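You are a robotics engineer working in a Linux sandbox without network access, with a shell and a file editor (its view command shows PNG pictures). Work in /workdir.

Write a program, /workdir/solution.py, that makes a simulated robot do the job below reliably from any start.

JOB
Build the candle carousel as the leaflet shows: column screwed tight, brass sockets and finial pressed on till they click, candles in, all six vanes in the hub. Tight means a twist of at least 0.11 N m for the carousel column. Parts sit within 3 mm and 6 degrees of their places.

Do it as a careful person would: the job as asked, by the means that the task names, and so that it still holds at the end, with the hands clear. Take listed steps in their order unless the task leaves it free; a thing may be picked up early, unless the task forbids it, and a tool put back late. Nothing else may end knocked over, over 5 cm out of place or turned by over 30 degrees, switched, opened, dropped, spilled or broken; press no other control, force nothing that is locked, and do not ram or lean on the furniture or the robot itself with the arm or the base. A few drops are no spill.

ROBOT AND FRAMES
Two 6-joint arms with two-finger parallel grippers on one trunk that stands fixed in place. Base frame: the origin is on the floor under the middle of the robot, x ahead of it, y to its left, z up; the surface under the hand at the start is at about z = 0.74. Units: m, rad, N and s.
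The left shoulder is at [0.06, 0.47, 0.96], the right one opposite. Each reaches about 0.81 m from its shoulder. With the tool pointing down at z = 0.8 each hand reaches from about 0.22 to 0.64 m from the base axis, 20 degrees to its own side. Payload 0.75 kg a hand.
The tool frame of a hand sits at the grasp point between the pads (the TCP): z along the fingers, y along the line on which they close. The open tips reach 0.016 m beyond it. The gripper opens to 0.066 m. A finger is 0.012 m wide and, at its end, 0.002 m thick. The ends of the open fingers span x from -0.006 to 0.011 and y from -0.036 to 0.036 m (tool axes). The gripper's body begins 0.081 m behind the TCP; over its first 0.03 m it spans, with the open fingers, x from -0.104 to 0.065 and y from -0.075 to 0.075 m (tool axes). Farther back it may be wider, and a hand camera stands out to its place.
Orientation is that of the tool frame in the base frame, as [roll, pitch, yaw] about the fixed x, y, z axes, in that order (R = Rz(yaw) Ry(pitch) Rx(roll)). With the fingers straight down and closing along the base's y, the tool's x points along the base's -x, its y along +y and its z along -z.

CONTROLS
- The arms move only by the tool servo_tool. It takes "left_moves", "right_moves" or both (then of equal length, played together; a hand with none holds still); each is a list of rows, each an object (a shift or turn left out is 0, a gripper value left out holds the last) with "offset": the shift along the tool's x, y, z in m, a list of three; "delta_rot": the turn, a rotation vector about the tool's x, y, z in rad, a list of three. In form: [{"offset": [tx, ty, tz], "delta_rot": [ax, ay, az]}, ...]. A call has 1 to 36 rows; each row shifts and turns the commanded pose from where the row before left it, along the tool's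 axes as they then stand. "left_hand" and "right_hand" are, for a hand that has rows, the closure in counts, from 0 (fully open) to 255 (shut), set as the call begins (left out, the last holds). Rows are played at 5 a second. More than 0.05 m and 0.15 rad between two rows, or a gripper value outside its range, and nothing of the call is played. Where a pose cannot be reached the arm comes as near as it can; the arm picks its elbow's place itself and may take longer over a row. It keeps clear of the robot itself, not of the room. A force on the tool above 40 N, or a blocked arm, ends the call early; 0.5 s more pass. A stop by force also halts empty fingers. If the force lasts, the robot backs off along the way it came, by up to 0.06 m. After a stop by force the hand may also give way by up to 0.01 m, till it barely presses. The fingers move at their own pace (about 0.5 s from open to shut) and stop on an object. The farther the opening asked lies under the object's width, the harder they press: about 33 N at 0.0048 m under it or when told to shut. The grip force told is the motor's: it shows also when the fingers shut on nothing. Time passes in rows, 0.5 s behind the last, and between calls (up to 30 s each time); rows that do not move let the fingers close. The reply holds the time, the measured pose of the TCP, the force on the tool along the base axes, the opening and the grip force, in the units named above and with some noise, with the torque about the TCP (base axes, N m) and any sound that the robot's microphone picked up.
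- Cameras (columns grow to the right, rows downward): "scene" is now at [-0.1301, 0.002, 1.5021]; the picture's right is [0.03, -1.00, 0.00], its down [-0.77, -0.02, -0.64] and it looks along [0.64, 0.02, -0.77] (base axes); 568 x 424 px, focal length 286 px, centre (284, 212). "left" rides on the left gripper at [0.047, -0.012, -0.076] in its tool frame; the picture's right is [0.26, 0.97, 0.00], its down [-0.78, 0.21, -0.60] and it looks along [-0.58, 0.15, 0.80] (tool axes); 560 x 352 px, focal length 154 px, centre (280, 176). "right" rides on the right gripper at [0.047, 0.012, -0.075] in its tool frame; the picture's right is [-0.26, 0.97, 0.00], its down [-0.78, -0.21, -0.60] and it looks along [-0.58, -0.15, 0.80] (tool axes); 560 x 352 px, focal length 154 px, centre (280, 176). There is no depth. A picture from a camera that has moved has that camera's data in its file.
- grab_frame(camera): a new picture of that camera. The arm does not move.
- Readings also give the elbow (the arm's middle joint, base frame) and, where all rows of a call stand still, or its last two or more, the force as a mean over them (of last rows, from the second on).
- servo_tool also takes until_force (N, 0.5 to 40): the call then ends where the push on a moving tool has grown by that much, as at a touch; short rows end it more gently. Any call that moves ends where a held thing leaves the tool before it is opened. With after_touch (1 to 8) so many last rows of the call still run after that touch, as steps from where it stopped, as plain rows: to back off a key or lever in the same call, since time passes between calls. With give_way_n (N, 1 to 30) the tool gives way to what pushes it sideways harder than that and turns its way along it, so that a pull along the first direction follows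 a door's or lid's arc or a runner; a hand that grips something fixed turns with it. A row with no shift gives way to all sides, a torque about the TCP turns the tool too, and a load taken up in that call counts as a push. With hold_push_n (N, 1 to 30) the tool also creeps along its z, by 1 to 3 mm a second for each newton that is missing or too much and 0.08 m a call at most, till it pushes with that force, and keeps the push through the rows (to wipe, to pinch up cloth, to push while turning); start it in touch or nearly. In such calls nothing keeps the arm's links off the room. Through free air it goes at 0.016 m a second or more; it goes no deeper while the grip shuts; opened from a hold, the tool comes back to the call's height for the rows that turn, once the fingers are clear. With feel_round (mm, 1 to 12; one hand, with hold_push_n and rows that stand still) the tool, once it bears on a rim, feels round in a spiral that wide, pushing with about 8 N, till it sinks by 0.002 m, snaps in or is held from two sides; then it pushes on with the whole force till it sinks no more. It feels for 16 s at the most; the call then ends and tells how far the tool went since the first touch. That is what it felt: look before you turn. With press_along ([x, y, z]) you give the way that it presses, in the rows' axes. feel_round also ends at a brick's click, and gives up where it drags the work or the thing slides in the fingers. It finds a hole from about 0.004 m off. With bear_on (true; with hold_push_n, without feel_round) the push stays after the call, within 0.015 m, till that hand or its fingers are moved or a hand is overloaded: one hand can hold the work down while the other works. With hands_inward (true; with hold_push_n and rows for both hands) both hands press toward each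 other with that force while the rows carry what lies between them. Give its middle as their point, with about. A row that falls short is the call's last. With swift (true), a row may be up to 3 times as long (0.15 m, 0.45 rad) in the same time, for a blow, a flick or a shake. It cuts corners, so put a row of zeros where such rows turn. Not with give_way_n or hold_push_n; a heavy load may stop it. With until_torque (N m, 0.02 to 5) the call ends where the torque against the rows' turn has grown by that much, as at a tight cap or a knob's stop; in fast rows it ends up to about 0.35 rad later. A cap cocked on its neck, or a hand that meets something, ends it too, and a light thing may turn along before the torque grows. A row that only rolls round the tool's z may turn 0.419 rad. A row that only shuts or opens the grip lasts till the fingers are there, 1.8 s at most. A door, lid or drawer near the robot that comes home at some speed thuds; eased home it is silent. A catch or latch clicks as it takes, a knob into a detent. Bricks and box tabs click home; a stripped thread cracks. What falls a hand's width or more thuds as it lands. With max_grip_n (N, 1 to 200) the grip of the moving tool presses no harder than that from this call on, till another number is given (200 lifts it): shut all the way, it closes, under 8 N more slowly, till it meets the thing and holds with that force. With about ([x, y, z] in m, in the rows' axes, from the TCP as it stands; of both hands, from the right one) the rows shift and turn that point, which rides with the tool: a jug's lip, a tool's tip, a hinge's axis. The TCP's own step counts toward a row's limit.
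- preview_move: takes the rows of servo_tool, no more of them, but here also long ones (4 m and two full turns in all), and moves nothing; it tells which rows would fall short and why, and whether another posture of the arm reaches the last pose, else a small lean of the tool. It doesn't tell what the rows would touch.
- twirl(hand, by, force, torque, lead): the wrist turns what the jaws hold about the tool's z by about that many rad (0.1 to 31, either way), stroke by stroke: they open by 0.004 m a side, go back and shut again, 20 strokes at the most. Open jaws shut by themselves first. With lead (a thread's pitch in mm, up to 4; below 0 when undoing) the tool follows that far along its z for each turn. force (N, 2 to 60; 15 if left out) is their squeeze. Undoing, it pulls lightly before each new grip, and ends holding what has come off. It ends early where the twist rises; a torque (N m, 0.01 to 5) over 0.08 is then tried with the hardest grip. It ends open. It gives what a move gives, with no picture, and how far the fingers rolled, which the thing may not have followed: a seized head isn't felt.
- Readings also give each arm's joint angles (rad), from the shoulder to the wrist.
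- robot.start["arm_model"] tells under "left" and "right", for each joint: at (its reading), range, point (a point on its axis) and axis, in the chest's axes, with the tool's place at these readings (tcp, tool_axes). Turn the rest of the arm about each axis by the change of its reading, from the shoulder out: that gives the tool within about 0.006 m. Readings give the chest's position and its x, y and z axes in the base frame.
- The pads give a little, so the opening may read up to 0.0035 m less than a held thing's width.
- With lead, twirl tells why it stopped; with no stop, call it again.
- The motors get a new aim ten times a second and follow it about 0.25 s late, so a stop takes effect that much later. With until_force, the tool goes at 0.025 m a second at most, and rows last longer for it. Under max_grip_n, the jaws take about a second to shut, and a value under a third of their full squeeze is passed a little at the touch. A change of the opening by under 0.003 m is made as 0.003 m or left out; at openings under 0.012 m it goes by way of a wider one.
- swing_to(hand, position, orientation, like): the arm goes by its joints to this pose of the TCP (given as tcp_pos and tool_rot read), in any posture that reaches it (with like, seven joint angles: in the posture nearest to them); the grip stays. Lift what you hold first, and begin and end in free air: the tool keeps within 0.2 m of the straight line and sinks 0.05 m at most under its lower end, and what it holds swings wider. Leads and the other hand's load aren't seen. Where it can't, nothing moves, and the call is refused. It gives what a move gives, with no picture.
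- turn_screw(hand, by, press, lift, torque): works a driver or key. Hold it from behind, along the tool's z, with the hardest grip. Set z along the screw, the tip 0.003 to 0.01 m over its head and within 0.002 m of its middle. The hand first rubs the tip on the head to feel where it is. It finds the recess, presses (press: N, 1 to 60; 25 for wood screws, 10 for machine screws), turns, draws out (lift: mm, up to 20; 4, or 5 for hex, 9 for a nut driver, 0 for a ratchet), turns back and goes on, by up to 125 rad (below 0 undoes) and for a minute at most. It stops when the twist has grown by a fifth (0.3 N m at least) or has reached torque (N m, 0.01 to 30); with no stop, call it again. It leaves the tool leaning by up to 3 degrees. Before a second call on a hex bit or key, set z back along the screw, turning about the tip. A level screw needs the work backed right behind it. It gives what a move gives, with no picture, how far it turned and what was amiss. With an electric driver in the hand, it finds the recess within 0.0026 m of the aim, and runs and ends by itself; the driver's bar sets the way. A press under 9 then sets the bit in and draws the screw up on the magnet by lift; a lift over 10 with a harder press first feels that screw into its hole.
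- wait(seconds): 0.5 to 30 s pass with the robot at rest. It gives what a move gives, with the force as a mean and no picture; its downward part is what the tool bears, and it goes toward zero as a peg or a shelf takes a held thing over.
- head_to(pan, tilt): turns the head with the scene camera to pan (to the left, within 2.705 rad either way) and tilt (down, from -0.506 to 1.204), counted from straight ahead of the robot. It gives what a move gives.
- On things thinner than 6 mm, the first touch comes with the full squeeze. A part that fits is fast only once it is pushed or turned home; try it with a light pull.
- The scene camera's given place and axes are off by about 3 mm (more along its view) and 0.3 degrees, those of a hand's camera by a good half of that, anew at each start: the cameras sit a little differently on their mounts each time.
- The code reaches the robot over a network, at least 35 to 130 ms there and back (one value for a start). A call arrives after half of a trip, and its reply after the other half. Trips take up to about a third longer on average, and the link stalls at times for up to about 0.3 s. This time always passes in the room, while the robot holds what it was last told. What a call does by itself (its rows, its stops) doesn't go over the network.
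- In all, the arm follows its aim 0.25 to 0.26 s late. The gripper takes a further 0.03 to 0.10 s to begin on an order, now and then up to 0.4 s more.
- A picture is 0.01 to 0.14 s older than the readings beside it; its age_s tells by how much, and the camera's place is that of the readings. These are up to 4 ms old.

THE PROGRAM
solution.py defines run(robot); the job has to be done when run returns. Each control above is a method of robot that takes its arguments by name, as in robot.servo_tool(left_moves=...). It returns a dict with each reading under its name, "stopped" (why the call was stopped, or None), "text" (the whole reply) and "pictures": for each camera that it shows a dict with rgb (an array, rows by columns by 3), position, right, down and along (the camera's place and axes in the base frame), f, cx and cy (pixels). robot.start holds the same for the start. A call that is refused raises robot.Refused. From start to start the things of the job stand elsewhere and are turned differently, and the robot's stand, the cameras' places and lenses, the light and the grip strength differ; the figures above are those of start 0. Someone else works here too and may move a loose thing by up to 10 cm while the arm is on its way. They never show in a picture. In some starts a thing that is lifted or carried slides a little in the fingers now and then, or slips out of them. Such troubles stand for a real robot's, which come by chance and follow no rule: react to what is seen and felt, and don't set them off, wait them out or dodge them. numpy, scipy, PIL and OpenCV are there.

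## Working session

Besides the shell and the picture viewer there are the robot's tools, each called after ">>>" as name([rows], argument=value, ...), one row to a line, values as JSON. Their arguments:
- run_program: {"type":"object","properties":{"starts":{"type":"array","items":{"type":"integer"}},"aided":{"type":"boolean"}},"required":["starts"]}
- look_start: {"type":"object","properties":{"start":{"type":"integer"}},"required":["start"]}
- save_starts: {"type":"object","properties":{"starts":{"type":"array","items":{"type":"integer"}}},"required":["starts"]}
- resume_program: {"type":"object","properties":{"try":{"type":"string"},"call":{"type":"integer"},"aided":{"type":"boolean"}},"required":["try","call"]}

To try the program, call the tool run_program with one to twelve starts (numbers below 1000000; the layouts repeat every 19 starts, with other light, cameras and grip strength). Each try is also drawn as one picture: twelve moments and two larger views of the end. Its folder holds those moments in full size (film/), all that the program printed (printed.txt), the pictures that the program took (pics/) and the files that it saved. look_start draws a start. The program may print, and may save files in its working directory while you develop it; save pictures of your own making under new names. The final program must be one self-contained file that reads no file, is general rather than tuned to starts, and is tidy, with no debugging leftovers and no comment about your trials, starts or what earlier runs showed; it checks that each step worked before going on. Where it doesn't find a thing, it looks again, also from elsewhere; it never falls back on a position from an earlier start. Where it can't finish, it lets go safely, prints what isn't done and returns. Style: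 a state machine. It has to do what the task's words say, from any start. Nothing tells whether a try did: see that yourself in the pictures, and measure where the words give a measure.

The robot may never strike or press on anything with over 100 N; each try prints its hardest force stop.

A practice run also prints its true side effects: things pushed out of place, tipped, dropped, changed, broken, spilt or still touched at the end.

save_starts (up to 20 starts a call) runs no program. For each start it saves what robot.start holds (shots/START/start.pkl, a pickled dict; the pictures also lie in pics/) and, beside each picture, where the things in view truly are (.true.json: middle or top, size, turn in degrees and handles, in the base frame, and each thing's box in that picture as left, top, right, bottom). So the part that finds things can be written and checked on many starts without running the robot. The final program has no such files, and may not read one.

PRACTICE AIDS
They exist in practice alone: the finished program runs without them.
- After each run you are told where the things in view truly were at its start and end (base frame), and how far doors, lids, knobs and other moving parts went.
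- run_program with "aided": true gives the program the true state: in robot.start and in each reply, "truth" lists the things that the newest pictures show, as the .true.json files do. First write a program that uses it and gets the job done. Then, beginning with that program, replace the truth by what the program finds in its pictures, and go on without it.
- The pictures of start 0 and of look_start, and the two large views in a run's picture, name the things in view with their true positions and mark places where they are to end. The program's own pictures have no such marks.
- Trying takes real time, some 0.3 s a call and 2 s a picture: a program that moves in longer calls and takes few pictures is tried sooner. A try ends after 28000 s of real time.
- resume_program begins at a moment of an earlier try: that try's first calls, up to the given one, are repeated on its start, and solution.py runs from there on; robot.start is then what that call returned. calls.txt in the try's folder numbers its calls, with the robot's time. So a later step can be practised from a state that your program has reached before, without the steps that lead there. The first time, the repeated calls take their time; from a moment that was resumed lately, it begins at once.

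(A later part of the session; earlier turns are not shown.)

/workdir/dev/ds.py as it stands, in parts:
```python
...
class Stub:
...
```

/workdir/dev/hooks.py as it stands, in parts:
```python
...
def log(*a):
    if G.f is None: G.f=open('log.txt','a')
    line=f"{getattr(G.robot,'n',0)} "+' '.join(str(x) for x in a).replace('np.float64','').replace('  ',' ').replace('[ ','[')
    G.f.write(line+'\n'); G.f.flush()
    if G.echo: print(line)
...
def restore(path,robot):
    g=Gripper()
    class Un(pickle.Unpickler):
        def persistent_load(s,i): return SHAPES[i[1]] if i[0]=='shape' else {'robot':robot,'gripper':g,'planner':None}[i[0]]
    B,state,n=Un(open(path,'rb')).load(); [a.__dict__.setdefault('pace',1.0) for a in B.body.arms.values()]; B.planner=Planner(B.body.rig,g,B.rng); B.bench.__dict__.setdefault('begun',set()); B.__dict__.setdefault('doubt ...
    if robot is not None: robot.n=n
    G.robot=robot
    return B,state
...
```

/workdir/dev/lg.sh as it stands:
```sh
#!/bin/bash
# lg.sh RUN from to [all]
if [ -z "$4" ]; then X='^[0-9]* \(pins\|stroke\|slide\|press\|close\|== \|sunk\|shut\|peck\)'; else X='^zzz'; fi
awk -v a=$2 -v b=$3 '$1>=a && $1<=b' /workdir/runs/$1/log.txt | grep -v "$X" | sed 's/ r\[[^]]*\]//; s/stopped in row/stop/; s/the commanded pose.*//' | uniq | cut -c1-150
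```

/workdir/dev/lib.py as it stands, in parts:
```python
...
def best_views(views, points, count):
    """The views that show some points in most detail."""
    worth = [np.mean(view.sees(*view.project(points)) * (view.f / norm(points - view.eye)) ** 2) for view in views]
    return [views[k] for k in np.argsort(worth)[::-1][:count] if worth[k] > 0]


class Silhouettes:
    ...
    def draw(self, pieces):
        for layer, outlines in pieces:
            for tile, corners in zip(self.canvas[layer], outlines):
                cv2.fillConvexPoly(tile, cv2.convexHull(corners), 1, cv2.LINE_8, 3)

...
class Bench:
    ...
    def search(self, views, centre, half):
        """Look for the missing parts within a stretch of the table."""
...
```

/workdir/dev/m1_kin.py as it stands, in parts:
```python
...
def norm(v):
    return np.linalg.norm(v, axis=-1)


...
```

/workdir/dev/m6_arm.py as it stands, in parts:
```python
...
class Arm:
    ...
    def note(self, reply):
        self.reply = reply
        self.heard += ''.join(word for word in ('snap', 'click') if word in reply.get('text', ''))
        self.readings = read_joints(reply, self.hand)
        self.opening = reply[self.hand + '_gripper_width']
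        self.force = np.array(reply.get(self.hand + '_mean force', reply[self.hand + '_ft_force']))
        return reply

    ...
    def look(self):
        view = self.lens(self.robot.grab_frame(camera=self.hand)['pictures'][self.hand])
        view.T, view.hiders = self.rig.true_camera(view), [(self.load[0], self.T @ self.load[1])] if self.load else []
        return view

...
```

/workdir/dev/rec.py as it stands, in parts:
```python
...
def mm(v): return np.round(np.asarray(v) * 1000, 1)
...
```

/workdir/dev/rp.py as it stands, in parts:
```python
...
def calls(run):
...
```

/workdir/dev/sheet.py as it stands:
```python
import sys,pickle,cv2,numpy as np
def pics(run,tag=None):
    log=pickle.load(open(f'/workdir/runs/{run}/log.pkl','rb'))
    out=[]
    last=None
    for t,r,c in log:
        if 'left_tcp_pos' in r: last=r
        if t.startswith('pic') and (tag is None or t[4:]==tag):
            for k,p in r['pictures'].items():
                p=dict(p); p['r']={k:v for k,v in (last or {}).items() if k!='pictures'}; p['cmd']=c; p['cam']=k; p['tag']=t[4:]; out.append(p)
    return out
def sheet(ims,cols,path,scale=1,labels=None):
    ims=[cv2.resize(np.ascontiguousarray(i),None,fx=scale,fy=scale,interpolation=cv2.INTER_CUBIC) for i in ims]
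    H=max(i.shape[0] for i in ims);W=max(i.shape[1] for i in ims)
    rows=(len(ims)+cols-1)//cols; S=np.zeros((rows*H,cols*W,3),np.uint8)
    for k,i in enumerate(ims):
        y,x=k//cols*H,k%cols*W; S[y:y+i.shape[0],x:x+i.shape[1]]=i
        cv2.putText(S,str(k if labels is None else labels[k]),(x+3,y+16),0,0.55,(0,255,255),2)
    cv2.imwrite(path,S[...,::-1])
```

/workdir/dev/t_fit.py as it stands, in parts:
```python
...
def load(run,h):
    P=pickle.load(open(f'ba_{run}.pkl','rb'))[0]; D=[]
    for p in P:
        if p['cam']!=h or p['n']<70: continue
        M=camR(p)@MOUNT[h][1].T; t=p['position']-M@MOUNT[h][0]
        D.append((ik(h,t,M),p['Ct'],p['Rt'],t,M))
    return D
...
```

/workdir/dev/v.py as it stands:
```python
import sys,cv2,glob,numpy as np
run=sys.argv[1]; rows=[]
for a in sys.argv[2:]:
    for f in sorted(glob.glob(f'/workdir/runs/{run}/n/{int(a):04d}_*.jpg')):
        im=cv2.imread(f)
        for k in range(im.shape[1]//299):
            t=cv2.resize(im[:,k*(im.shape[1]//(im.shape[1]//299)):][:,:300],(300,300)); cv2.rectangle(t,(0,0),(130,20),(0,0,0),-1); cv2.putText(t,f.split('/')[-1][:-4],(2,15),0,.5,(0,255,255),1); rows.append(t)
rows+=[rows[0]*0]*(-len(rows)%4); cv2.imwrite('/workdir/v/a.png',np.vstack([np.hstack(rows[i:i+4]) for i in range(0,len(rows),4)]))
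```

View /workdir/v/a.png

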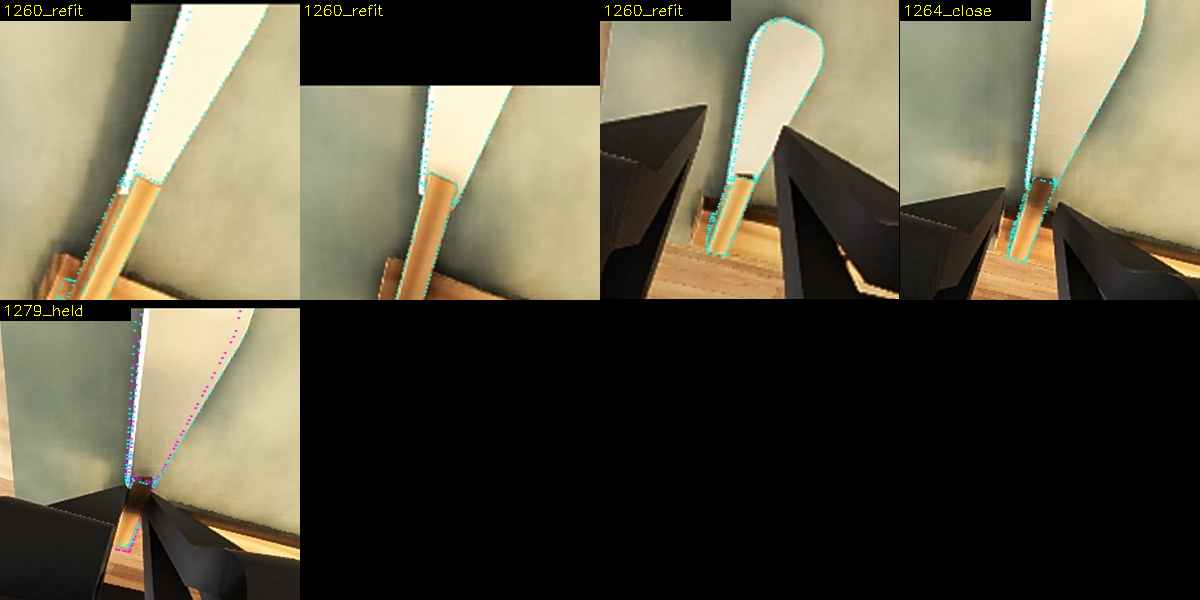

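```bash
cd /workdir/dev; cat fc.py; python3 fc.py 038_start29 1264 1283; ./lg.sh 038_start29 1260 1279 all | tail -4; python3 fc.py 038_start34 606 625;  ./lg.sh 038_start34 595 622 all | tail -9; tail -n 12 ../runs/038_start29/printed.txt | cut -c1-300
```

```text
"""fc.py RUN a b: forces etc per call"""
import sys,pickle,numpy as np
run=sys.argv[1]; a,b=map(int,sys.argv[2:4]); i=0
with open(f'/workdir/runs/{run}/calls.pkl','rb') as f:
    while i<=b:
        try: n,k,r=pickle.load(f)
        except Exception: break
        if i>=a and isinstance(r,dict) and 'left_tcp_pos' in r:
            h=k.get('hand') or ('left' if 'left_moves' in k else 'right')
            print(i,n[:5],h[0],len(k.get(h+'_moves',[])),r['t'],(np.array(r[h+'_tcp_pos'])*1000).round().astype(int),np.round(r[h+'_ft_force']).astype(int),round(r[h+'_gripper_width']*1000,1),r[h+'_grip_force'],{x:y for x,y in k.items() if not x.endswith('moves') and n=='servo_tool'} or '',(r['stopped'] or '')[:60])
        i+=1
1265 servo l 3 1891.8 [311 400 784] [-4  1  2] 23.8 0.0  
1266 servo l 3 1893.0 [311 400 783] [-4  0  1] 23.8 0.1  
1267 servo l 3 1894.2 [311 400 784] [-4  1 -2] 23.8 0.1  
1268 servo l 3 1895.3 [311 400 783] [-6  0  2] 23.8 0.0  
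1269 servo l 3 1896.5 [311 400 783] [-6  0  2] 23.9 0.2  
1270 servo l 3 1897.6 [311 400 783] [-2  0 -2] 23.8 0.1  
1271 servo l 6 1899.6 [312 398 783] [-3 -3  0] 10.0 32.1 {'max_grip_n': 200, 'left_hand': 255} 
1272 servo l 3 1900.8 [309 403 787] [  0  -5 -18] 9.5 32.6  
1273 servo l 3 1901.9 [310 404 787] [ -1  -3 -16] 9.6 31.8  
1274 servo l 3 1903.1 [309 404 792] [  0  -5 -16] 9.7 32.0  
1275 servo l 3 1904.2 [309 404 792] [  0  -5 -17] 9.6 32.2  
1276 servo l 3 1905.4 [309 404 798] [  1  -6 -17] 9.8 32.0  
1277 servo l 3 1906.5 [310 405 799] [  0  -4 -17] 9.8 31.6  
1278 servo l 6 1908.3 [310 404 825] [ -2   2 -16] 9.0 32.2  
1280 servo l 23 1912.2 [376 294 826] [ 1 -1  0] 0.0 25.1  stopped in row 11 (left hand): the held thing left the tool;
1281 swing l 0 1913.0 [375 292 825] [ 2  0 -1] 0.0 24.7  
1282 servo l 5 1914.5 [375 292 825] [ 2  0 -1] 0.0 25.3 {'left_hand': 255} 
1283 servo l 3 1915.9 [375 292 825] [ 2  0 -1] 21.0 0.1 {'max_grip_n': 200, 'left_hand': 172} 
1264 close 0.71 0.67 d[-0. -0. 0.]
1271 shut [-0.9 -4.9 -0.5] width 10.0 9.8
1279 held 0.33 62 d[2.2 0. 4. ] w 9.0 TRUE d[-0.4 0.2 -3.1] tilt 3/6 yaw 4/6
1279 == set_down vane 3467s
607 servo l 7 980.8 [ 414 -115  828] [ 1 -1  2] 26.9 0.0 {'left_hand': 152} 
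608 servo l 4 982.2 [ 417 -127  812] [-6  8  2] 26.9 0.1  
609 servo l 4 983.5 [ 420 -135  804] [-6  8  2] 26.9 0.1  
611 servo l 3 984.9 [ 420 -140  797] [-6  7  2] 26.9 0.1  
612 servo l 3 986.1 [ 420 -141  798] [ 2 -2  0] 26.9 0.1  
613 servo l 6 988.7 [ 420 -141  799] [-2  3  1] 11.9 12.7 {'max_grip_n': 15, 'left_hand': 255} 
614 servo l 3 989.9 [ 420 -141  799] [ 4 -7 -2] 11.9 13.4  
615 servo l 3 991.6 [ 420 -140  800] [  8 -10  -3] 11.8 13.2  
616 servo l 3 992.8 [ 419 -140  800] [ 4 -6 -6] 11.9 13.1  
617 servo l 3 994.0 [ 419 -140  800] [ 5 -7 -6] 11.9 12.7  
618 servo l 3 995.2 [ 418 -138  800] [  5 -10  -8] 11.9 13.1  
619 servo l 3 996.4 [ 418 -138  801] [ 10 -12  -7] 11.9 12.9  
620 servo l 6 998.2 [ 416 -138  801] [ 5 -9 -9] 11.8 12.7  
622 servo l 15 1000.6 [443 -48 807] [ 3 -4  0] 0.0 0.1  stopped in row 5 (left hand): the held thing left the tool; 
623 swing l 0 1001.4 [442 -49 806] [-1  0 -1] 0.0 0.0  
624 servo l 5 1003.0 [442 -49 806] [-1  1  0] 0.0 0.2 {'left_hand': 255} 
625 servo l 3 1004.4 [442 -48 806] [-4  4  0] 25.1 0.2 {'max_grip_n': 200, 'left_hand': 160} 
606 plan candle 1.1 w13.0 L45@[-36 -331]t0(-0.2) L45(0.8)
606 == grasp candle 1994s
610 close 0.58 0.64 d[-0.1 -0.1 0.1]
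613 shut [0.7 -0.2 -0. ] width 11.9 13.0
621 held 0.49 82 d[-0.3 0.  1.4] w 11.8 TRUE d[2. 1. 1.4] tilt 4/2
621 == mount candle 2033s
622   [622 servo_tool t=1000.6] stop 5 (left hand): the held thing left the tool; 
622 TROUBLE stop 5 (left hand): the held thing left the tool; 
622 == recover candle 2040s
set_down: stopped in row 11 (left hand): the held thing left the tool; the commanded pose is now the measured one
Not done: hub, vane, vane, vane, vane, vane, vane, finial
calls 1874 4704s cpu 451s
```

```bash
cd /workdir/dev; cat > t_x.py <<'EOF'
from hooks import *
import re
D=pickle.load(open('/tmp/servo.pkl','rb'))
for d in D:
    if (d['run']==29 and 1261<=d['i']<=1272): print(d['i'],d['q'].round(2),mm(d['q']-d['q0']).round(),mm(d['a']-d['q']).round())
I={(d['run'],d['i']):d for d in D}
for s in (19,21,24,27,29,32,34):
    o=[]; sh=None
    for l in open(f'/workdir/runs/038_start{s}/log.txt'):
        w=l.split()
        if w[1]=='==' and w[2]=='grasp': kind=w[3]
        if w[1]=='shut': sh=int(w[0]); miss=np.array(re.search(r'\[(.*)\]',l).group(1).split(),float)
        if w[1]=='held' and sh:
            F=np.array([I[s,i]['F'] for i in range(sh+1,int(w[0]))]); o.append(f"{kind[:2]}{norm(miss):.0f}:{F[:,2].min():.0f}/{F[-1,2]:.0f}/{norm(F[:,:2]).max():.0f}"); sh=None
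    print(s,*o)
EOF
python3 t_x.py
```

```text
1261 [ 0.24  0.07  2.37  0.05  0.75 -2.82] [ 39. -15. -14.  49. 197.  -4.] [ 50. -30.   5. -14.  -6. -25.]
1262 [ 0.25  0.14  2.39  0.06  0.67 -2.83] [  6.  65.  18.   7. -77.  -2.] [ 45.   1.  18. -17. -14. -26.]
1263 [ 0.27  0.18  2.4   0.04  0.62 -2.84] [ 20.  39.   9. -15. -46. -12.] [ 42.   2.  25. -16. -26. -32.]
1265 [ 0.24  0.21  2.39  0.07  0.62 -2.84] [-20.  36.  -5.  24.  -6.  -3.] [ 44.   1.   7. -16. -20. -18.]
1266 [ 0.24  0.22  2.39  0.09  0.61 -2.86] [ -9.   3.   0.  23.  -1. -20.] [ 42.   2.   2. -19. -14. -21.]
1267 [ 0.23  0.22  2.39  0.09  0.62 -2.87] [ -3.  -0.  -3.   5.   4. -13.] [ 38. -18.   5. -13. -18. -30.]
1268 [ 0.23  0.22  2.39  0.1   0.62 -2.88] [ -1.   2.  -1.   5.  -1. -10.] [ 37.   3.   3. -13. -16. -32.]
1269 [ 0.23  0.22  2.39  0.11  0.62 -2.9 ] [ -4.   1.  -0.   7.   1. -14.] [ 40.   4.   2. -18. -17. -26.]
1270 [ 0.23  0.22  2.39  0.11  0.62 -2.9 ] [-2.  1. -1.  3.  2. -8.] [ 40. -19.   4. -19. -18. -27.]
1271 [ 0.23  0.22  2.38  0.11  0.62 -2.89] [ 5. -0. -2.  0. -0. 11.] [ 35. -19.   5. -19. -18. -38.]
1272 [ 0.2   0.21  2.38  0.13  0.65 -2.89] [-26. -12.  -0.  18.  31.   8.] [ 32. -42.   3. -17. -12.  -8.]
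19 hu1:-4/-4/1 va1:-5/-4/3 va1:-4/-4/1 va1:-4/-4/4 fi0:-4/-4/4 fo2:-6/-6/1 co1:-4/-4/7 so1:-4/-4/2 so0:-3/-3/11 so4:-3/-3/14 so2:-4/-4/1 so1:-4/-4/6 so1:-4/-4/4 so1:-4/-4/1 so0:-4/-4/2 so1:-2/-2/14 ca1:-4/-4/5 ca1:-4/-3/6 ca1:-3/-3/12 ca1:-4/-3/11 ca1:-3/-3/13 ca1:-4/-3/9 ca2:-4/-3/13 hu1:-4/-4/1 va1:-4/-3/7 va1:-5/-3/7 va1:-4/-3/2 va1:-5/-4/2 va1:-4/-3/4 va1:-4/-3/6 fi1:-3/-3/8 fi1:-4/-4/1
21 hu1:-4/-4/1 so1:-4/-4/1 fo1:-6/-6/0 co1:-4/-4/0 co0:-4/-4/11 so1:-4/-4/0 so2:-4/-4/0 so1:-4/-4/1 so1:-4/-4/1 so1:-3/-3/8 ca1:-4/-4/3 ca1:-4/-3/1 ca0:-4/-4/3 ca1:-3/-3/6 hu2:-4/-4/0 va1:-4/-4/2 va1:-3/-3/7 va2:-3/-3/6 va4:-3/-3/10 va1:-4/-3/5 va2:-6/-3/4 va4:-3/-3/11 va5:-3/-3/10 va1:-3/-3/8 va1:-4/-4/9 va1:-4/-4/9
24 hu0:-4/-4/1 co1:-4/-4/2 fo1:-6/-6/1 co1:-4/-4/8 so1:-4/-4/3 so1:-4/-4/1 so1:-4/-4/1 so1:-4/-4/7 so1:-3/-3/10 so1:-4/-4/2 ca1:-4/-4/1 ca1:-4/-4/2 ca0:-3/-3/2 ca1:-6/-3/10 hu2:-3/-3/1 va1:-4/-4/1 va0:-3/-3/10 va1:-6/-2/9 va1:-3/-3/10 va0:-4/-3/9 va1:-4/-3/6 va1:-4/-4/2 va0:-4/-3/6 va1:-3/-3/7 va1:-4/-3/8 va1:-4/-4/4 va1:-4/-3/11
27 fo1:-6/-6/2 co1:-4/-4/2 co1:-4/-4/8 so1:-3/-3/6 so1:-3/-3/10 so1:-4/-4/2 so1:-4/-4/1 so1:-5/-5/0 so1:-3/-3/8 so1:-4/-4/1 so1:-3/-3/8 ca1:-5/-4/3 ca1:-4/-3/7 ca1:-3/-3/5 ca1:-3/-3/11 ca2:-4/-4/3 ca0:-5/-3/6 ca1:-4/-4/10 ca1:-3/-3/11 hu1:-3/-3/1 va1:-4/-3/5 va1:-6/-4/7 va1:-4/-4/2 va2:-6/-3/6 va0:-5/-4/2 va1:-4/-4/4 fi1:-4/-4/4 fi1:-4/-4/1
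29 so1:-4/-4/1 fi1:-4/-4/0 fi1:-3/-3/6 fo1:-6/-6/2 co0:-5/-5/3 so1:-2/-2/10 so1:-4/-4/1 so1:-4/-4/1 so1:-3/-3/1 so1:-4/-4/2 ca1:-3/-3/4 ca1:-4/-3/2 ca1:-3/-3/3 ca2:-4/-3/8 hu1:-4/-4/1 va1:-5/-4/2 va1:-3/-3/7 va1:-20/-20/12 va1:-5/-4/4 va1:-4/-3/5 va0:-3/-3/9 va1:-7/-3/12 va1:-3/-3/8 va0:-3/-3/10 va5:-17/-16/6 va1:-5/-4/3 va1:-3/-3/8 va1:-3/-3/6 va1:-3/-2/9
32 co2:-3/-3/4 so1:-4/-4/3 fi1:-4/-4/7 fo1:-7/-7/0 co1:-4/-4/7 so1:-5/-5/11 so3:-4/-4/1 so2:-3/-3/11 so1:-4/-4/1 so1:-6/-6/0
34 fo1:-6/-6/4 co1:-4/-4/1 co1:-4/-4/6 so1:-4/-4/5 so1:-3/-3/3 so1:-3/-3/9 so1:-3/-3/10 so1:-4/-4/11 so2:-3/-3/6 so0:-4/-4/1 so1:-3/-3/8 ca1:-9/-9/12 ca2:-4/-3/11 ca1:-6/-3/5 ca1:-3/-3/7 ca1:-5/-3/5 ca1:-3/-3/8 ca1:-3/-3/7 hu1:-3/-3/1 va1:-4/-4/3 va1:-5/-4/1 va1:-5/-3/4 va1:-4/-3/6 va1:-4/-3/7 va1:-5/-3/6 fi1:-4/-4/3 fi1:-3/-3/0
```

```bash
cd /workdir/dev; grep -h "servo_tool t=" ../runs/038_start*/log.txt | sed 's/.*\] //' | cut -c1-110 | sed 's/[0-9.]\+/N/g' | sort | uniq -c | sort -rn | head; ./lg.sh 038_start34 1340 1400 | cut -c1-130;  ./lg.sh 038_start34 1590 1760 | grep -v "audit vane True 0.[5-9]" | cut -c1-130
```

```text
    158 hardest press of base, trunk or arm so far: N N
     28 heard: snap
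      8 the right forearm leant on something, up to N N | hardest press of base, trunk or arm so far: N N
      3 stopped in row N (left hand): the held thing left the tool; the commanded pose is now the measured one
      2 the right wrist leant on something, up to N N | hardest press of base, trunk or arm so far: N N
      1 the right forearm leant on something, up to N N
      1 stopped in row N (right hand): the force on the tool passed its limit at N N (the readings are from after th
      1 stopped in row N (right hand): the arm was blocked (hand on something outside); the commanded pose is now the 
      1 stopped in row N (left hand): the force on the tool passed its limit at N N (the readings are from after the 
1356 built hub 0.52 162 d[-0.  0.2 -0. ] TRUE d[1.8 -0.8 1. ] tilt 2/0 yaw -23/-23
1356 check vane 0.62 193 d[-0.1 -0.1 0.3] TRUE d[1.1 -1.2 -0.9] tilt 4/3 yaw -83/-83
1356 plan vane NONE
1356 plan vane 1.0 w9.8 L4@[21 244]t4(0.2) L3(0.1)
1362 refit vane [(0.73), (0.5)] d[2. 33.7 6. ]
1373 mat 0.35 454 d[-1.1 -11.9 -0.1]
1373 found [('vane', (1.18))] of 1
1373 plan vane NONE
1373 plan vane 1.0 w9.8 L5@[21 320]t5(0.2) L3(0.1)
1379 refit vane [(0.34), (1.3)] d[2.2 -35.9 -0.1]
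1379 plan vane -0.0 w9.8 L3@[23 284]t3(-0.9) L3(0.1)
1385 refit vane [(1.15), (0.86)] d[-0.4 0.2 -0.6]
1385 plan vane -0.0 w9.8 L2@[23 284]t2(-0.9) L3(0.1)
1397 held 0.45 53 d[-0.  0.1 -0.4] w 9.0 TRUE d[1.3 -1.7 2.7] tilt 1/3 yaw -2/-1
1596 built hub 0.63 53 d[0.1 0.1 0.5] TRUE d[0.7 0.3 0.5] tilt 0/0 yaw -35/-32
1596 check vane 0.24 183 d[0.3 1.9 0.9] TRUE d[2.7 3.4 0.6] tilt 2/3 yaw 145/148
1608 mat 0.26 588 d[-0.6 10.2 0. ]
1608 align socket 0.43 316 -9.7
1608 built hub 0.37 291 d[-0.4 0.2 -1.1] TRUE d[0.8 -0.8 2.1] tilt 0/0 yaw -35/-35
1608 align vane 0.53 453 -0.0
1608 audit finial False 0.14 304 d[0.3 -0.9 -0.2] 
1608 audit vane True 0.48 535 d[-0.5 -0.1 1.7] TRUE d[0.7 -1.1 2.1] tilt 2/3 yaw -155/-155
1608 audit vane True 0.46 474 d[-0.3 0.  2.7] TRUE d[0.7 -0.9 2.1] tilt 2/3 yaw 145/145
1608 audit vane True 0.49 339 d[-0.  0.6 2.2] TRUE d[0.7 -0.5 2.1] tilt 2/3 yaw 85/85
1608 audit vane True 0.45 419 d[-0.3 0.4 2. ] TRUE d[0.8 -0.4 2.1] tilt 2/3 yaw 25/25
1608 audit vane True 0.44 489 d[-0.2 0.2 2. ] TRUE d[1.9 -0.7 2.1] tilt 2/3 yaw -35/-35
1608 audit candle True 0.56 111 d[-0.6 -0.2 0.7] TRUE d[0.9 -1.  2.3] tilt 0/0
1608 audit candle True 0.65 92 d[0.1 0.6 0.3] TRUE d[1.5 -0.9 2.3] tilt 0/0
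1608 audit candle True 0.55 63 d[1.1 0.4 0.4] TRUE d[1.6 -1.5 2.3] tilt 0/0
1608 audit candle True 0.6 68 d[0.3 0.3 0.5] TRUE d[1. -0.6 2.3] tilt 0/0
1612 built hub 0.54 42 d[0.1 -1.  0.1] TRUE d[0.6 0.3 0.9] tilt 0/0 yaw -35/-34
1612 check vane 0.64 163 d[-0.6 1.3 1.7] TRUE d[1. 0.8 1. ] tilt 2/3 yaw 145/146
1612 plan finial 5.4 w15.2 R45@[-9 -230]t90(1.1) R45@[-60 -193]t0(1.0) L0@[-60 -193]t0(0.4) L0(0.4)
1620 refit finial [(0.38), (1.59)] d[-10.1 37.8  0.8]
1620 plan finial 4.3 w15.2 R45@[-19 -192]t90(0.0) R45@[-68 -200]t0(1.0) L0@[-68 -200]t0(0.4) L0(0.4)
1626 refit finial [(1.55), (1.55)] d[-0.2 0.  0.2]
1626 plan finial 4.3 w15.2 R45@[-19 -192]t90(0.0) R45@[-58 -191]t0(1.0) L0@[-58 -191]t0(0.4) L0(0.4)
1634 held 0.67 37 d[0.9 0. 0.1] w 14.8 
1636 held 0.75 36 d[-0.  0.  0.3] w 14.8 
1642 down [-0.8 0.8 1.6]
1645 plan finial 0.8 w15.2 L0@[-59 -190]t0(0.3) L0(0.4)
1645 TROUBLE there is no clear way
1660 mat 0.34 745 d[-0.6 6.6 0. ]
1660 align socket 0.53 255 -8.0
1660 built hub 0.54 199 d[-0.1 -0.1 0.2] TRUE d[0.1 0.1 0.8] tilt 0/0 yaw -35/-35
1660 align vane 0.74 595 -0.1
1660 audit finial False 0.27 320 d[-2.3 -3.  0.2] 
1660 audit vane True 0.49 408 d[-0.5 -0.9 2. ] TRUE d[0.1 0.6 0.8] tilt 2/3 yaw 25/25
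1660 audit candle True 0.72 131 d[0.1 -0.2 0.7] TRUE d[0.9 -0.6 1. ] tilt 0/0
1660 audit candle True 0.59 176 d[-0.4 -0.7 -0.1] TRUE d[0.4 -0.7 1. ] tilt 0/0
1660 audit candle True 0.78 23 d[-0.  0.1 0. ] TRUE d[0.3 -0.2 1. ] tilt 0/0
1660 audit candle True 0.67 159 d[0.3 1.1 0.2] TRUE d[0.8 0.9 1. ] tilt 0/0
1660 plan finial 0.8 w15.2 L0@[-59 -190]t0(0.3) L0(0.4)
1668 refit finial [(1.5), (1.49)] d[0.2 1. 0.1]
1668 plan finial -0.2 w15.2 L5@[-59 -189]t5(-0.7) L0(0.4)
1676 held 0.58 35 d[-0.1 -0. -0.1] w 14.8 
1682 held 0.81 36 d[1.2 -0.1 -0.5] w 14.8 
1682 built column 0.45 67 d[-0.8 1.1 0.7] TRUE d[1.9 -0.9 1.1] tilt 0/0
1682 audit finial False 0.22 170 d[1.4 2.7 -0.3] 
1692 held 0.75 36 d[0.1 -0. -0.1] w 14.8 
1707 check finial 0.54 117 d[-0.5 0.5 2.4] 
1712 reseat 7.6 0.9861800643585443 
1717   [1717 servo_tool t=2553.6] heard: snap
1724 check finial 0.58 122 d[-0.  0.  0.9] snap 
1736 mat 0.3 609 d[-0.4 33.6 -0. ]
1736 align socket 0.35 295 10.4
1736 built hub 0.29 314 d[-0.5 0.3 -0.8] TRUE d[1.2 -0.8 1.8] tilt 0/0 yaw -35/-32
1736 align vane 0.52 539 11.7
1736 audit finial True 0.43 333 d[-0.3 0.4 1.1] 
1736 audit vane True 0.46 370 d[-0.6 0.1 0.3] TRUE d[0.5 -0.6 1. ] tilt 2/3 yaw -155/-155
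1736 audit vane True 0.49 428 d[-0.8 1.1 0.7] TRUE d[0.9 -0.5 1. ] tilt 2/3 yaw 25/25
1736 audit candle True 0.28 89 d[1.9 -1.7 -0. ] TRUE d[10.9 -9.  1.2] tilt 0/0
1736 audit candle True 0.25 76 d[0.9 1.2 0.1] TRUE d[-6.8 -10.7  1.2] tilt 0/0
1736 audit candle True 0.18 77 d[-1.8 -2.5 0.2] TRUE d[-8.5 6.9 1.2] tilt 0/0
1736 audit candle True 0.3 29 d[-0.8 1.2 0. ] TRUE d[9.2 9.6 1.2] tilt 0/0
1736 audit socket True 0.15 303 d[-0.  0.7 0.3] TRUE d[79.2 6.3 0.5] tilt 0/0
1736 audit socket True 0.16 200 d[0.1 0.1 0.1] TRUE d[-8.5 6.9 0.5] tilt 0/0
1759 mat 0.33 1142 d[-0.6 8.5 0. ]
1759 found [('candle', (1.1)), ('candle', (0.96))] of 2
1759 found [('socket', (0.94))] of 2
```

```bash
cd /workdir/dev; grep "leant" ../runs/03[6-9]_start*/log.txt | cut -c1-170; ./lg.sh 038_start32 940 1049 | grep -v "audit\|hardest" | cut -c1-140
```

```text
../runs/036_start26/log.txt:862   [862 servo_tool t=1399.7] the left wrist leant on something, up to 6 N
../runs/036_start26/log.txt:863   [863 servo_tool t=1400.8] the left wrist leant on something, up to 6 N
../runs/038_start24/log.txt:1751   [1751 servo_tool t=2588.7] the right forearm leant on something, up to 29 N
../runs/038_start24/log.txt:1752   [1752 servo_tool t=2589.9] the right forearm leant on something, up to 31 N | hardest press of base, trunk or arm so far: 31 N
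../runs/038_start24/log.txt:1753   [1753 servo_tool t=2591.1] the right forearm leant on something, up to 38 N | hardest press of base, trunk or arm so far: 38 N
../runs/038_start24/log.txt:1754   [1754 servo_tool t=2592.2] the right forearm leant on something, up to 36 N | hardest press of base, trunk or arm so far: 38 N
../runs/038_start24/log.txt:1755   [1755 servo_tool t=2593.4] the right forearm leant on something, up to 37 N | hardest press of base, trunk or arm so far: 38 N
../runs/038_start24/log.txt:1756   [1756 servo_tool t=2594.6] the right forearm leant on something, up to 38 N | hardest press of base, trunk or arm so far: 38 N
../runs/038_start24/log.txt:1757   [1757 servo_tool t=2596.0] the right forearm leant on something, up to 38 N | hardest press of base, trunk or arm so far: 38 N
../runs/038_start24/log.txt:1758   [1758 servo_tool t=2597.2] the right forearm leant on something, up to 10 N | hardest press of base, trunk or arm so far: 38 N
../runs/038_start24/log.txt:1759   [1759 servo_tool t=2598.8] the right forearm leant on something, up to 6 N | hardest press of base, trunk or arm so far: 38 N
../runs/038_start24/log.txt:1760   [1760 servo_tool t=2600.3] the right wrist leant on something, up to 6 N | hardest press of base, trunk or arm so far: 38 N
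../runs/038_start24/log.txt:1761   [1761 servo_tool t=2603.8] the right wrist leant on something, up to 10 N | hardest press of base, trunk or arm so far: 38 N
950 mat 0.43 1043 d[0.6 0.1 -0. ]
950 found [] of 1
950 found [('socket', (1.37))] of 1
973 mat 0.42 1014 d[0.1 0.2 0. ]
973 found [] of 1
1024 mat 0.45 2496 d[-0.7 -0.5 -0. ]
1024 found [] of 1
1024 plan socket 0.3 w19.7 L0@[-59 -88]t0(0.1) L0(0.2)
1032 refit socket [(1.45), (1.45)] d[0.2 -0.1 -1.5]
1032 plan socket -0.6 w19.7 L2@[-59 -89]t2(-0.8) L0(0.2)
1042 held 0.48 80 d[0.5 0.1 -0.8] w 18.5 TRUE d[22.7 92.3 -5.6] tilt 4/3
1048 held 0.38 80 d[-1.  0.  0.1] w 18.5 TRUE d[-47.3 79.4 -8.8] tilt 5/1
1048 built foot 0.09 126 d[6.9 -0.2 0.1] TRUE d[36.8 7.6 8.1] tilt 5/0 yaw -154/0
1049   [1049 servo_tool t=1866.4] stop 5 (left hand): the force on the tool passed its limit at 40 N (the readings are from after the stop);
1049 TROUBLE stop 5 (left hand): the force on the tool passed its limit at 40 N (the readings are from after the stop); 
```

```bash
cd /workdir/dev; ./lg.sh 038_start32 0 930 | grep -v "audit\|hardest\| mat \|plan" | cut -c1-130 | head -90; ./lg.sh 038_start32 505 513 all | tail -5
```

```text
65 found [('hub', (1.44))] of 1
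65 found [('candle', (1.33)), ('candle', (1.38)), ('candle', (1.3)), ('candle', (1.45))] of 4
65 found [('vane', (1.2)), ('vane', (1.11)), ('vane', (1.18)), ('vane', (1.19)), ('vane', (1.27))] of 6
65 found [('column', (1.08))] of 1
65 found [('socket', (1.4)), ('socket', (1.34)), ('socket', (1.29)), ('socket', (1.41)), ('finial', (1.31))] of 5
115 found [] of 1
166 found [] of 1
216 found [] of 1
216 site [-85. -30.  0.] [(0.505), (0.68)]
224 refit column [(1.14), (0.47)] d[0.6 1.2 -0. ]
233 held 0.41 76 d[0.1 -0.2 -0. ] w 16.8 TRUE d[2.5 -2.5 0.9] tilt 91/90
235 held 0.49 77 d[0. -0.2 -0.5] w 16.8 TRUE d[2.4 -1.5 1. ] tilt 91/91
240 down [-0.5 -4.1 -0.8]
251 refit socket [(1.42), (1.41)] d[0.6 -0.6 -1. ]
260 held 0.52 78 d[0. 0. 0.2] w 18.8 TRUE d[2. -0.4 1.6] tilt 1/2
262 held 0.61 81 d[-2.7 0.1 -0.2] w 18.8 TRUE d[2. -1.7 3.2] tilt 2/7
265 down [-0.7 3. -0.1]
274 refit finial [(1.35), (1.35)] d[0.2 -0.8 -1.8]
282 held 0.48 42 d[0.6 0.1 -0.5] w 15.1 
284 held 0.64 41 d[-0.  0.1 -0.5] w 15.1 
289 down [-2.1 1.3 0. ]
298 built foot 0.55 167 d[0.5 0.5 -0.6] TRUE d[2.4 -2.1 1.8] tilt 0/0 yaw -90/-0
307 held 0.56 49 d[0.1 0.2 1. ] w 7.0 TRUE d[2.1 -1.2 2.1] tilt 1/2 yaw -90/-0
309 held 0.61 49 d[0. 0. 0.] w 7.0 TRUE d[1.6 -0.7 0.4] tilt 1/1 yaw -136/-45
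314 down [-1.4 -0.2 0. ]
325 refit column [(1.18), (0.79)] d[0.8 -1. -0.5]
334 held 0.52 45 d[0.1 -0. -0.5] w 20.7 TRUE d[1.9 -0.8 -0.1] tilt 90/90
340 held 0.55 49 d[-1.8 0. -1.5] w 20.7 TRUE d[2. -2.8 -0.3] tilt 4/4
340 built foot 0.76 124 d[-0.2 1.3 0.3] TRUE d[2.1 -2.6 0.9] tilt 0/0 yaw -136/-46
359 check column 0.43 130 d[-1.8 -2.5 0.1] TRUE d[1.1 -4.6 6.6] tilt 0/0
367 column 0.33 d[-2.2 -5.  1.2]
379 align socket 0.12 297 -9.3
386 column 0.47 d[-0.6 -0.8 5.6]
497 align socket 0.13 299 15.5
503 refit socket [(1.36), (1.36)] d[2.3 -0. -1. ]
512 held 0.47 69 d[-0.2 0. -0.3] w 18.5 TRUE d[90.9 -240.7 -14.7] tilt 0/0
513   [513 servo_tool t=964.9] stop 6 (left hand): the held thing left the tool; 
513 TROUBLE stop 6 (left hand): the held thing left the tool; 
529 align socket 0.14 306 13.4
551 found [] of 1
551 found [('socket', (1.4))] of 1
574 found [] of 1
624 found [] of 1
632 refit socket [(1.43), (1.46)] d[1.2 0. -1.2]
645 held 0.48 72 d[-0.1 0.  0.2] w 18.2 TRUE d[27.9 296.8 -14.1] tilt 0/1
647 held 0.42 72 d[0.1 0. -0.1] w 18.2 TRUE d[41.5 187.4 -17.9] tilt 0/1
651 down [-0.1 1.5 -0.7]
660 refit socket [(1.37), (1.38)] d[-0.2 0.3 -1.5]
671 held 0.42 80 d[-0.1 0.1 -0. ] w 18.8 TRUE d[41.9 185.4 -16. ] tilt 0/1
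677 held 0.59 79 d[-2.6 0.1 -0.2] w 18.8 TRUE d[117.8 -294.8 -55.5] tilt 0/7
677 built foot 0.6 146 d[0.3 0.9 -0.1] TRUE d[2.3 -0.8 1.3] tilt 0/0 yaw 164/-16
699 held 0.51 82 d[0.9 -0.  0.4] w 18.5 TRUE d[93.5 -348.8 -34.4] tilt 0/0
723 held 0.57 81 d[0.2 -0. -0. ] w 18.5 TRUE d[93.2 -346.7 -40.7] tilt 0/0
739 held 0.51 81 d[0.2 -0.  0. ] w 18.5 TRUE d[93.4 -347.  -40.4] tilt 0/0
758   [758 servo_tool t=1384.6] heard: snap
767 built foot 0.65 110 d[-2.3 1.4 -0.1] TRUE d[1.6 -0.4 1.3] tilt 0/0 yaw 163/-16
767 check socket 0.61 187 d[0.1 -0.3 0.7] snap TRUE d[94.7 -346.  -27.3] tilt 0/0
773 refit socket [(1.45), (1.44)] d[-2.9 1.1 -1.5]
784 held 0.59 76 d[-3.4 0.1 -0.4] w 18.8 TRUE d[2. -1.2 2. ] tilt 1/12
790 held 0.53 76 d[0.1 0. -0.5] w 18.8 TRUE d[-0.3 -0.  1.6] tilt 11/1
790 built foot 0.6 133 d[-0.2 0.1 0.8] TRUE d[1.8 -0.4 0.4] tilt 0/0 yaw 163/-16
810 held 0.51 78 d[1. 0. 0.2] w 18.5 TRUE d[0.7 0.2 1.4] tilt 11/0
823 held 0.54 78 d[1.1 0. 0.3] w 18.5 TRUE d[0.8 -0.3 1.6] tilt 9/1
839 held 0.51 78 d[0.3 -0.  0.2] w 18.5 TRUE d[0.9 -0.7 2. ] tilt 9/1
852 held 0.5 78 d[0.2 -0.  0.1] w 18.5 TRUE d[0.9 -0.3 1.9] tilt 10/0
866 held 0.53 79 d[0.3 -0.  0.1] w 18.5 TRUE d[0.7 0.1 2. ] tilt 10/1
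873 held 0.63 79 d[0.2 0. -0.1] w 18.5 TRUE d[1.1 -0.5 2.4] tilt 9/1
873 built foot 0.53 123 d[1.7 -1.  0.6] TRUE d[2.1 -0.4 0.7] tilt 0/0 yaw 163/-11
892 held 0.49 80 d[0.3 -0.  0.1] w 18.5 TRUE d[0.9 -0.8 1.3] tilt 10/0
914 built foot 0.58 79 d[1.5 -1.3 0.6] TRUE d[2.5 -1.1 0.6] tilt 0/0 yaw 162/-12
914 check socket 0.24 208 d[-0.4 -0.4 -0.4] TRUE d[-2.5 3.2 0. ] tilt 0/0
927 align socket 0.58 378 12.5
512 held 0.47 69 d[-0.2 0. -0.3] w 18.5 TRUE d[90.9 -240.7 -14.7] tilt 0/0
512 == set_down socket 1640s
513   [513 servo_tool t=964.9] stop 6 (left hand): the held thing left the tool; 
513 TROUBLE stop 6 (left hand): the held thing left the tool; 
513 == recover socket 1644s
```

```bash
cd /workdir/dev; python3 -c "
import cv2
im=cv2.imread('../runs/038_start32/film.png'); print(im.shape); cv2.imwrite('../v/a.png',cv2.resize(im,None,fx=1250/im.shape[1],fy=1250/im.shape[1],interpolation=cv2.INTER_AREA))"
```

```text
(1000, 1280, 3)
```

View /workdir/v/a.png

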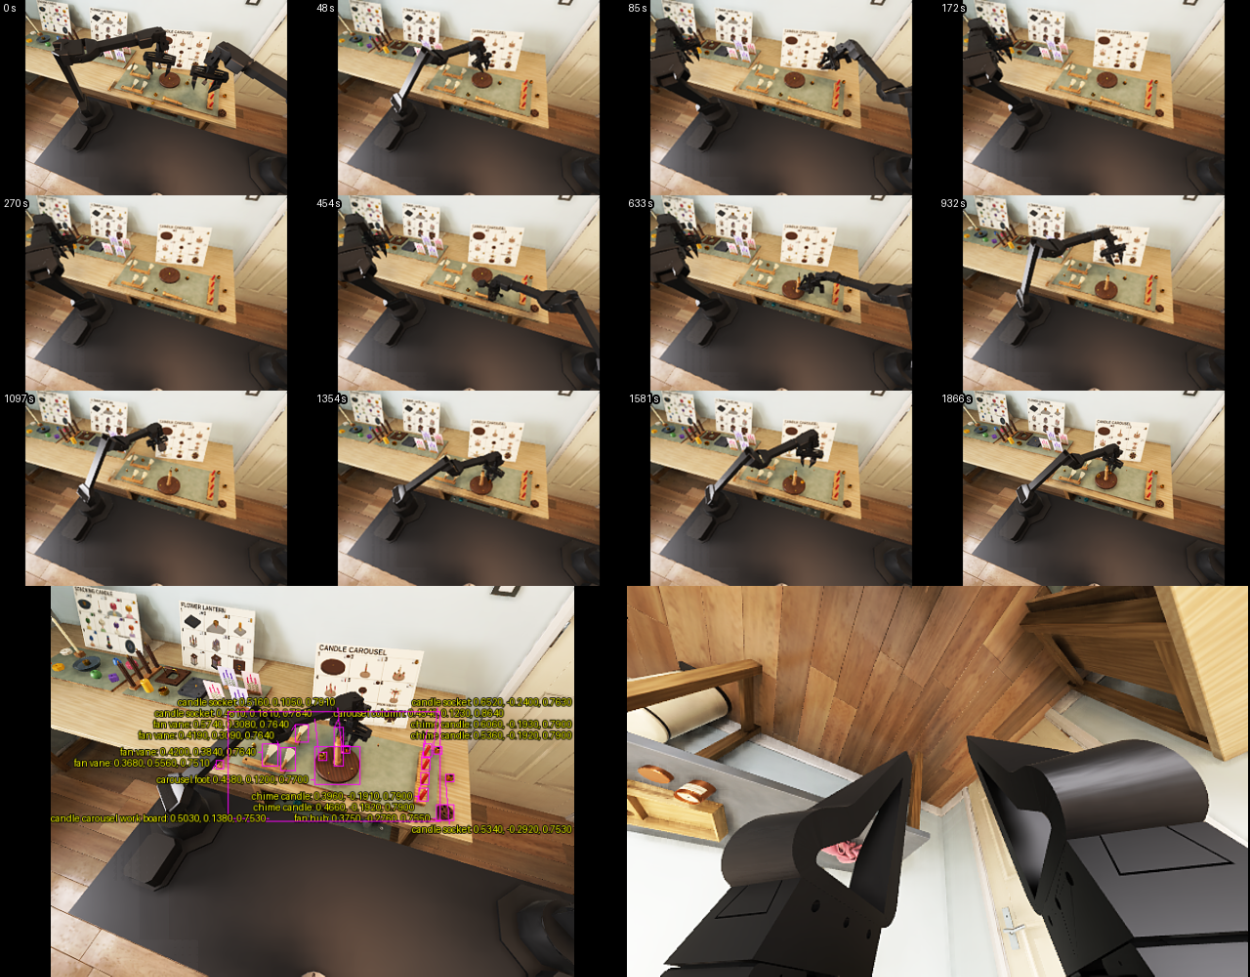

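```bash
cd /workdir/dev; python3 v.py 038_start32 260 262 512 671 677 784 790 1042; cat t_held.py
```

```text
from ds import *
D=pickle.load(open('/tmp/held.pkl','rb'))
for s,n,kind,held,lens,T,t in D:
    if not t: continue
    shape=SHAPES[kind]
    a=refine(shape,held,[lens],reach=(4,3,2,1.5,1.2),spread=(0.001,0.0001,0.001,0.003,0.02,0.003))
    b=find_held(shape,held,lens,-T[2,:3]); pad=apply(inv(held),Gripper.TIP)
    d=lambda x:f"{x.score:.2f} d{mm(t['centre']-apply(T@x.T,shape.middle)).round()} t{deg(angle_between((T@x.T)[:3,2],EZ)):.0f}"
    if b.score>a.score+.01 or a.score<.42: print(s,n,kind[:2],'true',t['tilt'],d(a),*(['|',d(b),mm(apply(b.T,pad)-Gripper.TIP)[::2],deg(rotvec(b.T@inv(held))[1])] if b.score>a.score+.01 else []))
```

View /workdir/v/a.png

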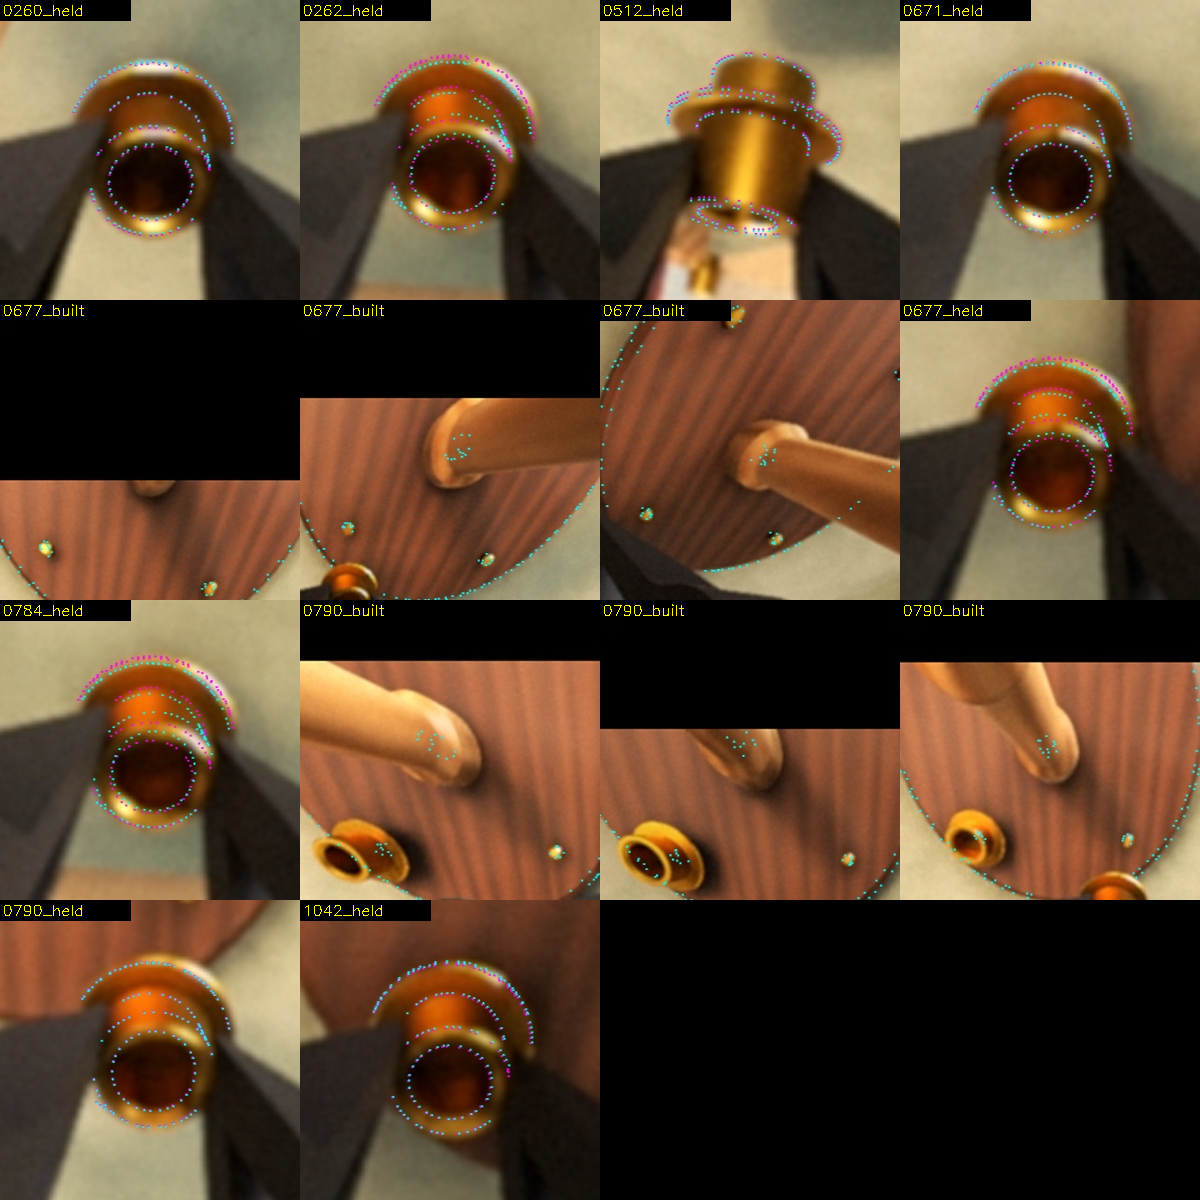

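```bash
cd /workdir/dev; cat >> ds.py <<'EOF'
def pictures(run,a,b,at=None):
    """(B,views,truth): hand pictures of calls a..b, with the state of the last checkpoint up to `at`"""
    ck=sorted(glob.glob(f'/workdir/runs/{run}/s/*.pkl')); ck=[c for c in ck if int(os.path.basename(c)[:4])<=(at or b)] or ck[:1]
    B,st=restore(ck[-1],None); views=[]; tr={}
    with open(f'/workdir/runs/{run}/calls.pkl','rb') as f:
        for i in range(b+1):
            n,k,r=pickle.load(f)
            if not isinstance(r,dict): continue
            if 'left_tcp_pos' in r: rep=r
            if i>=a:
                for t in r.get('truth') or []: tr[(t['name'],tuple(np.round(np.array(t['centre'])/.004)))]=t
            if n=='grab_frame' and i>=a and k['camera']!='scene':
                cam=k['camera']; p=r['pictures'][cam]; p['rgb']=cv2.imdecode(p['rgb'],cv2.IMREAD_COLOR)
                arm=B.body.arms[cam]; arm.note(rep); arm.robot=Stub(r)
                if rep[cam+'_grip_force']<3: arm.load=None
                views.append(arm.look()); arm.robot=None
    return B,views,list(tr.values())
def crops(views,p,size=60,scale=2,items=(),cols=5,out='/workdir/v/a.png'):
    vs=best_views(views,np.array([p]),2*cols)
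    sheet([draw(v,list(items),scale,np.array(p),size) for v in vs],cols,out)
EOF
cat > t_x.py <<'EOF'
from ds import *
B,views,tr=pictures('038_start32',0,65)
t=[t for t in tr if 'vane' in t['name']]; print([(x['centre'],x['tilt'],x['yaw']) for x in t])
p=max(t,key=lambda x:x['centre'][1])['centre']
crops(views,p)
EOF
python3 t_x.py
```

```text
[([0.368, 0.556, 0.751], 85, 0.0), ([0.419, 0.384, 0.764], 3, 0.0), ([0.419, 0.309, 0.764], 3, 0.0), ([0.575, 0.458, 0.764], 3, 0.0), ([0.62, 0.507, 0.753], 17, 174.0), ([0.574, 0.308, 0.764], 3, 0.0)]
```

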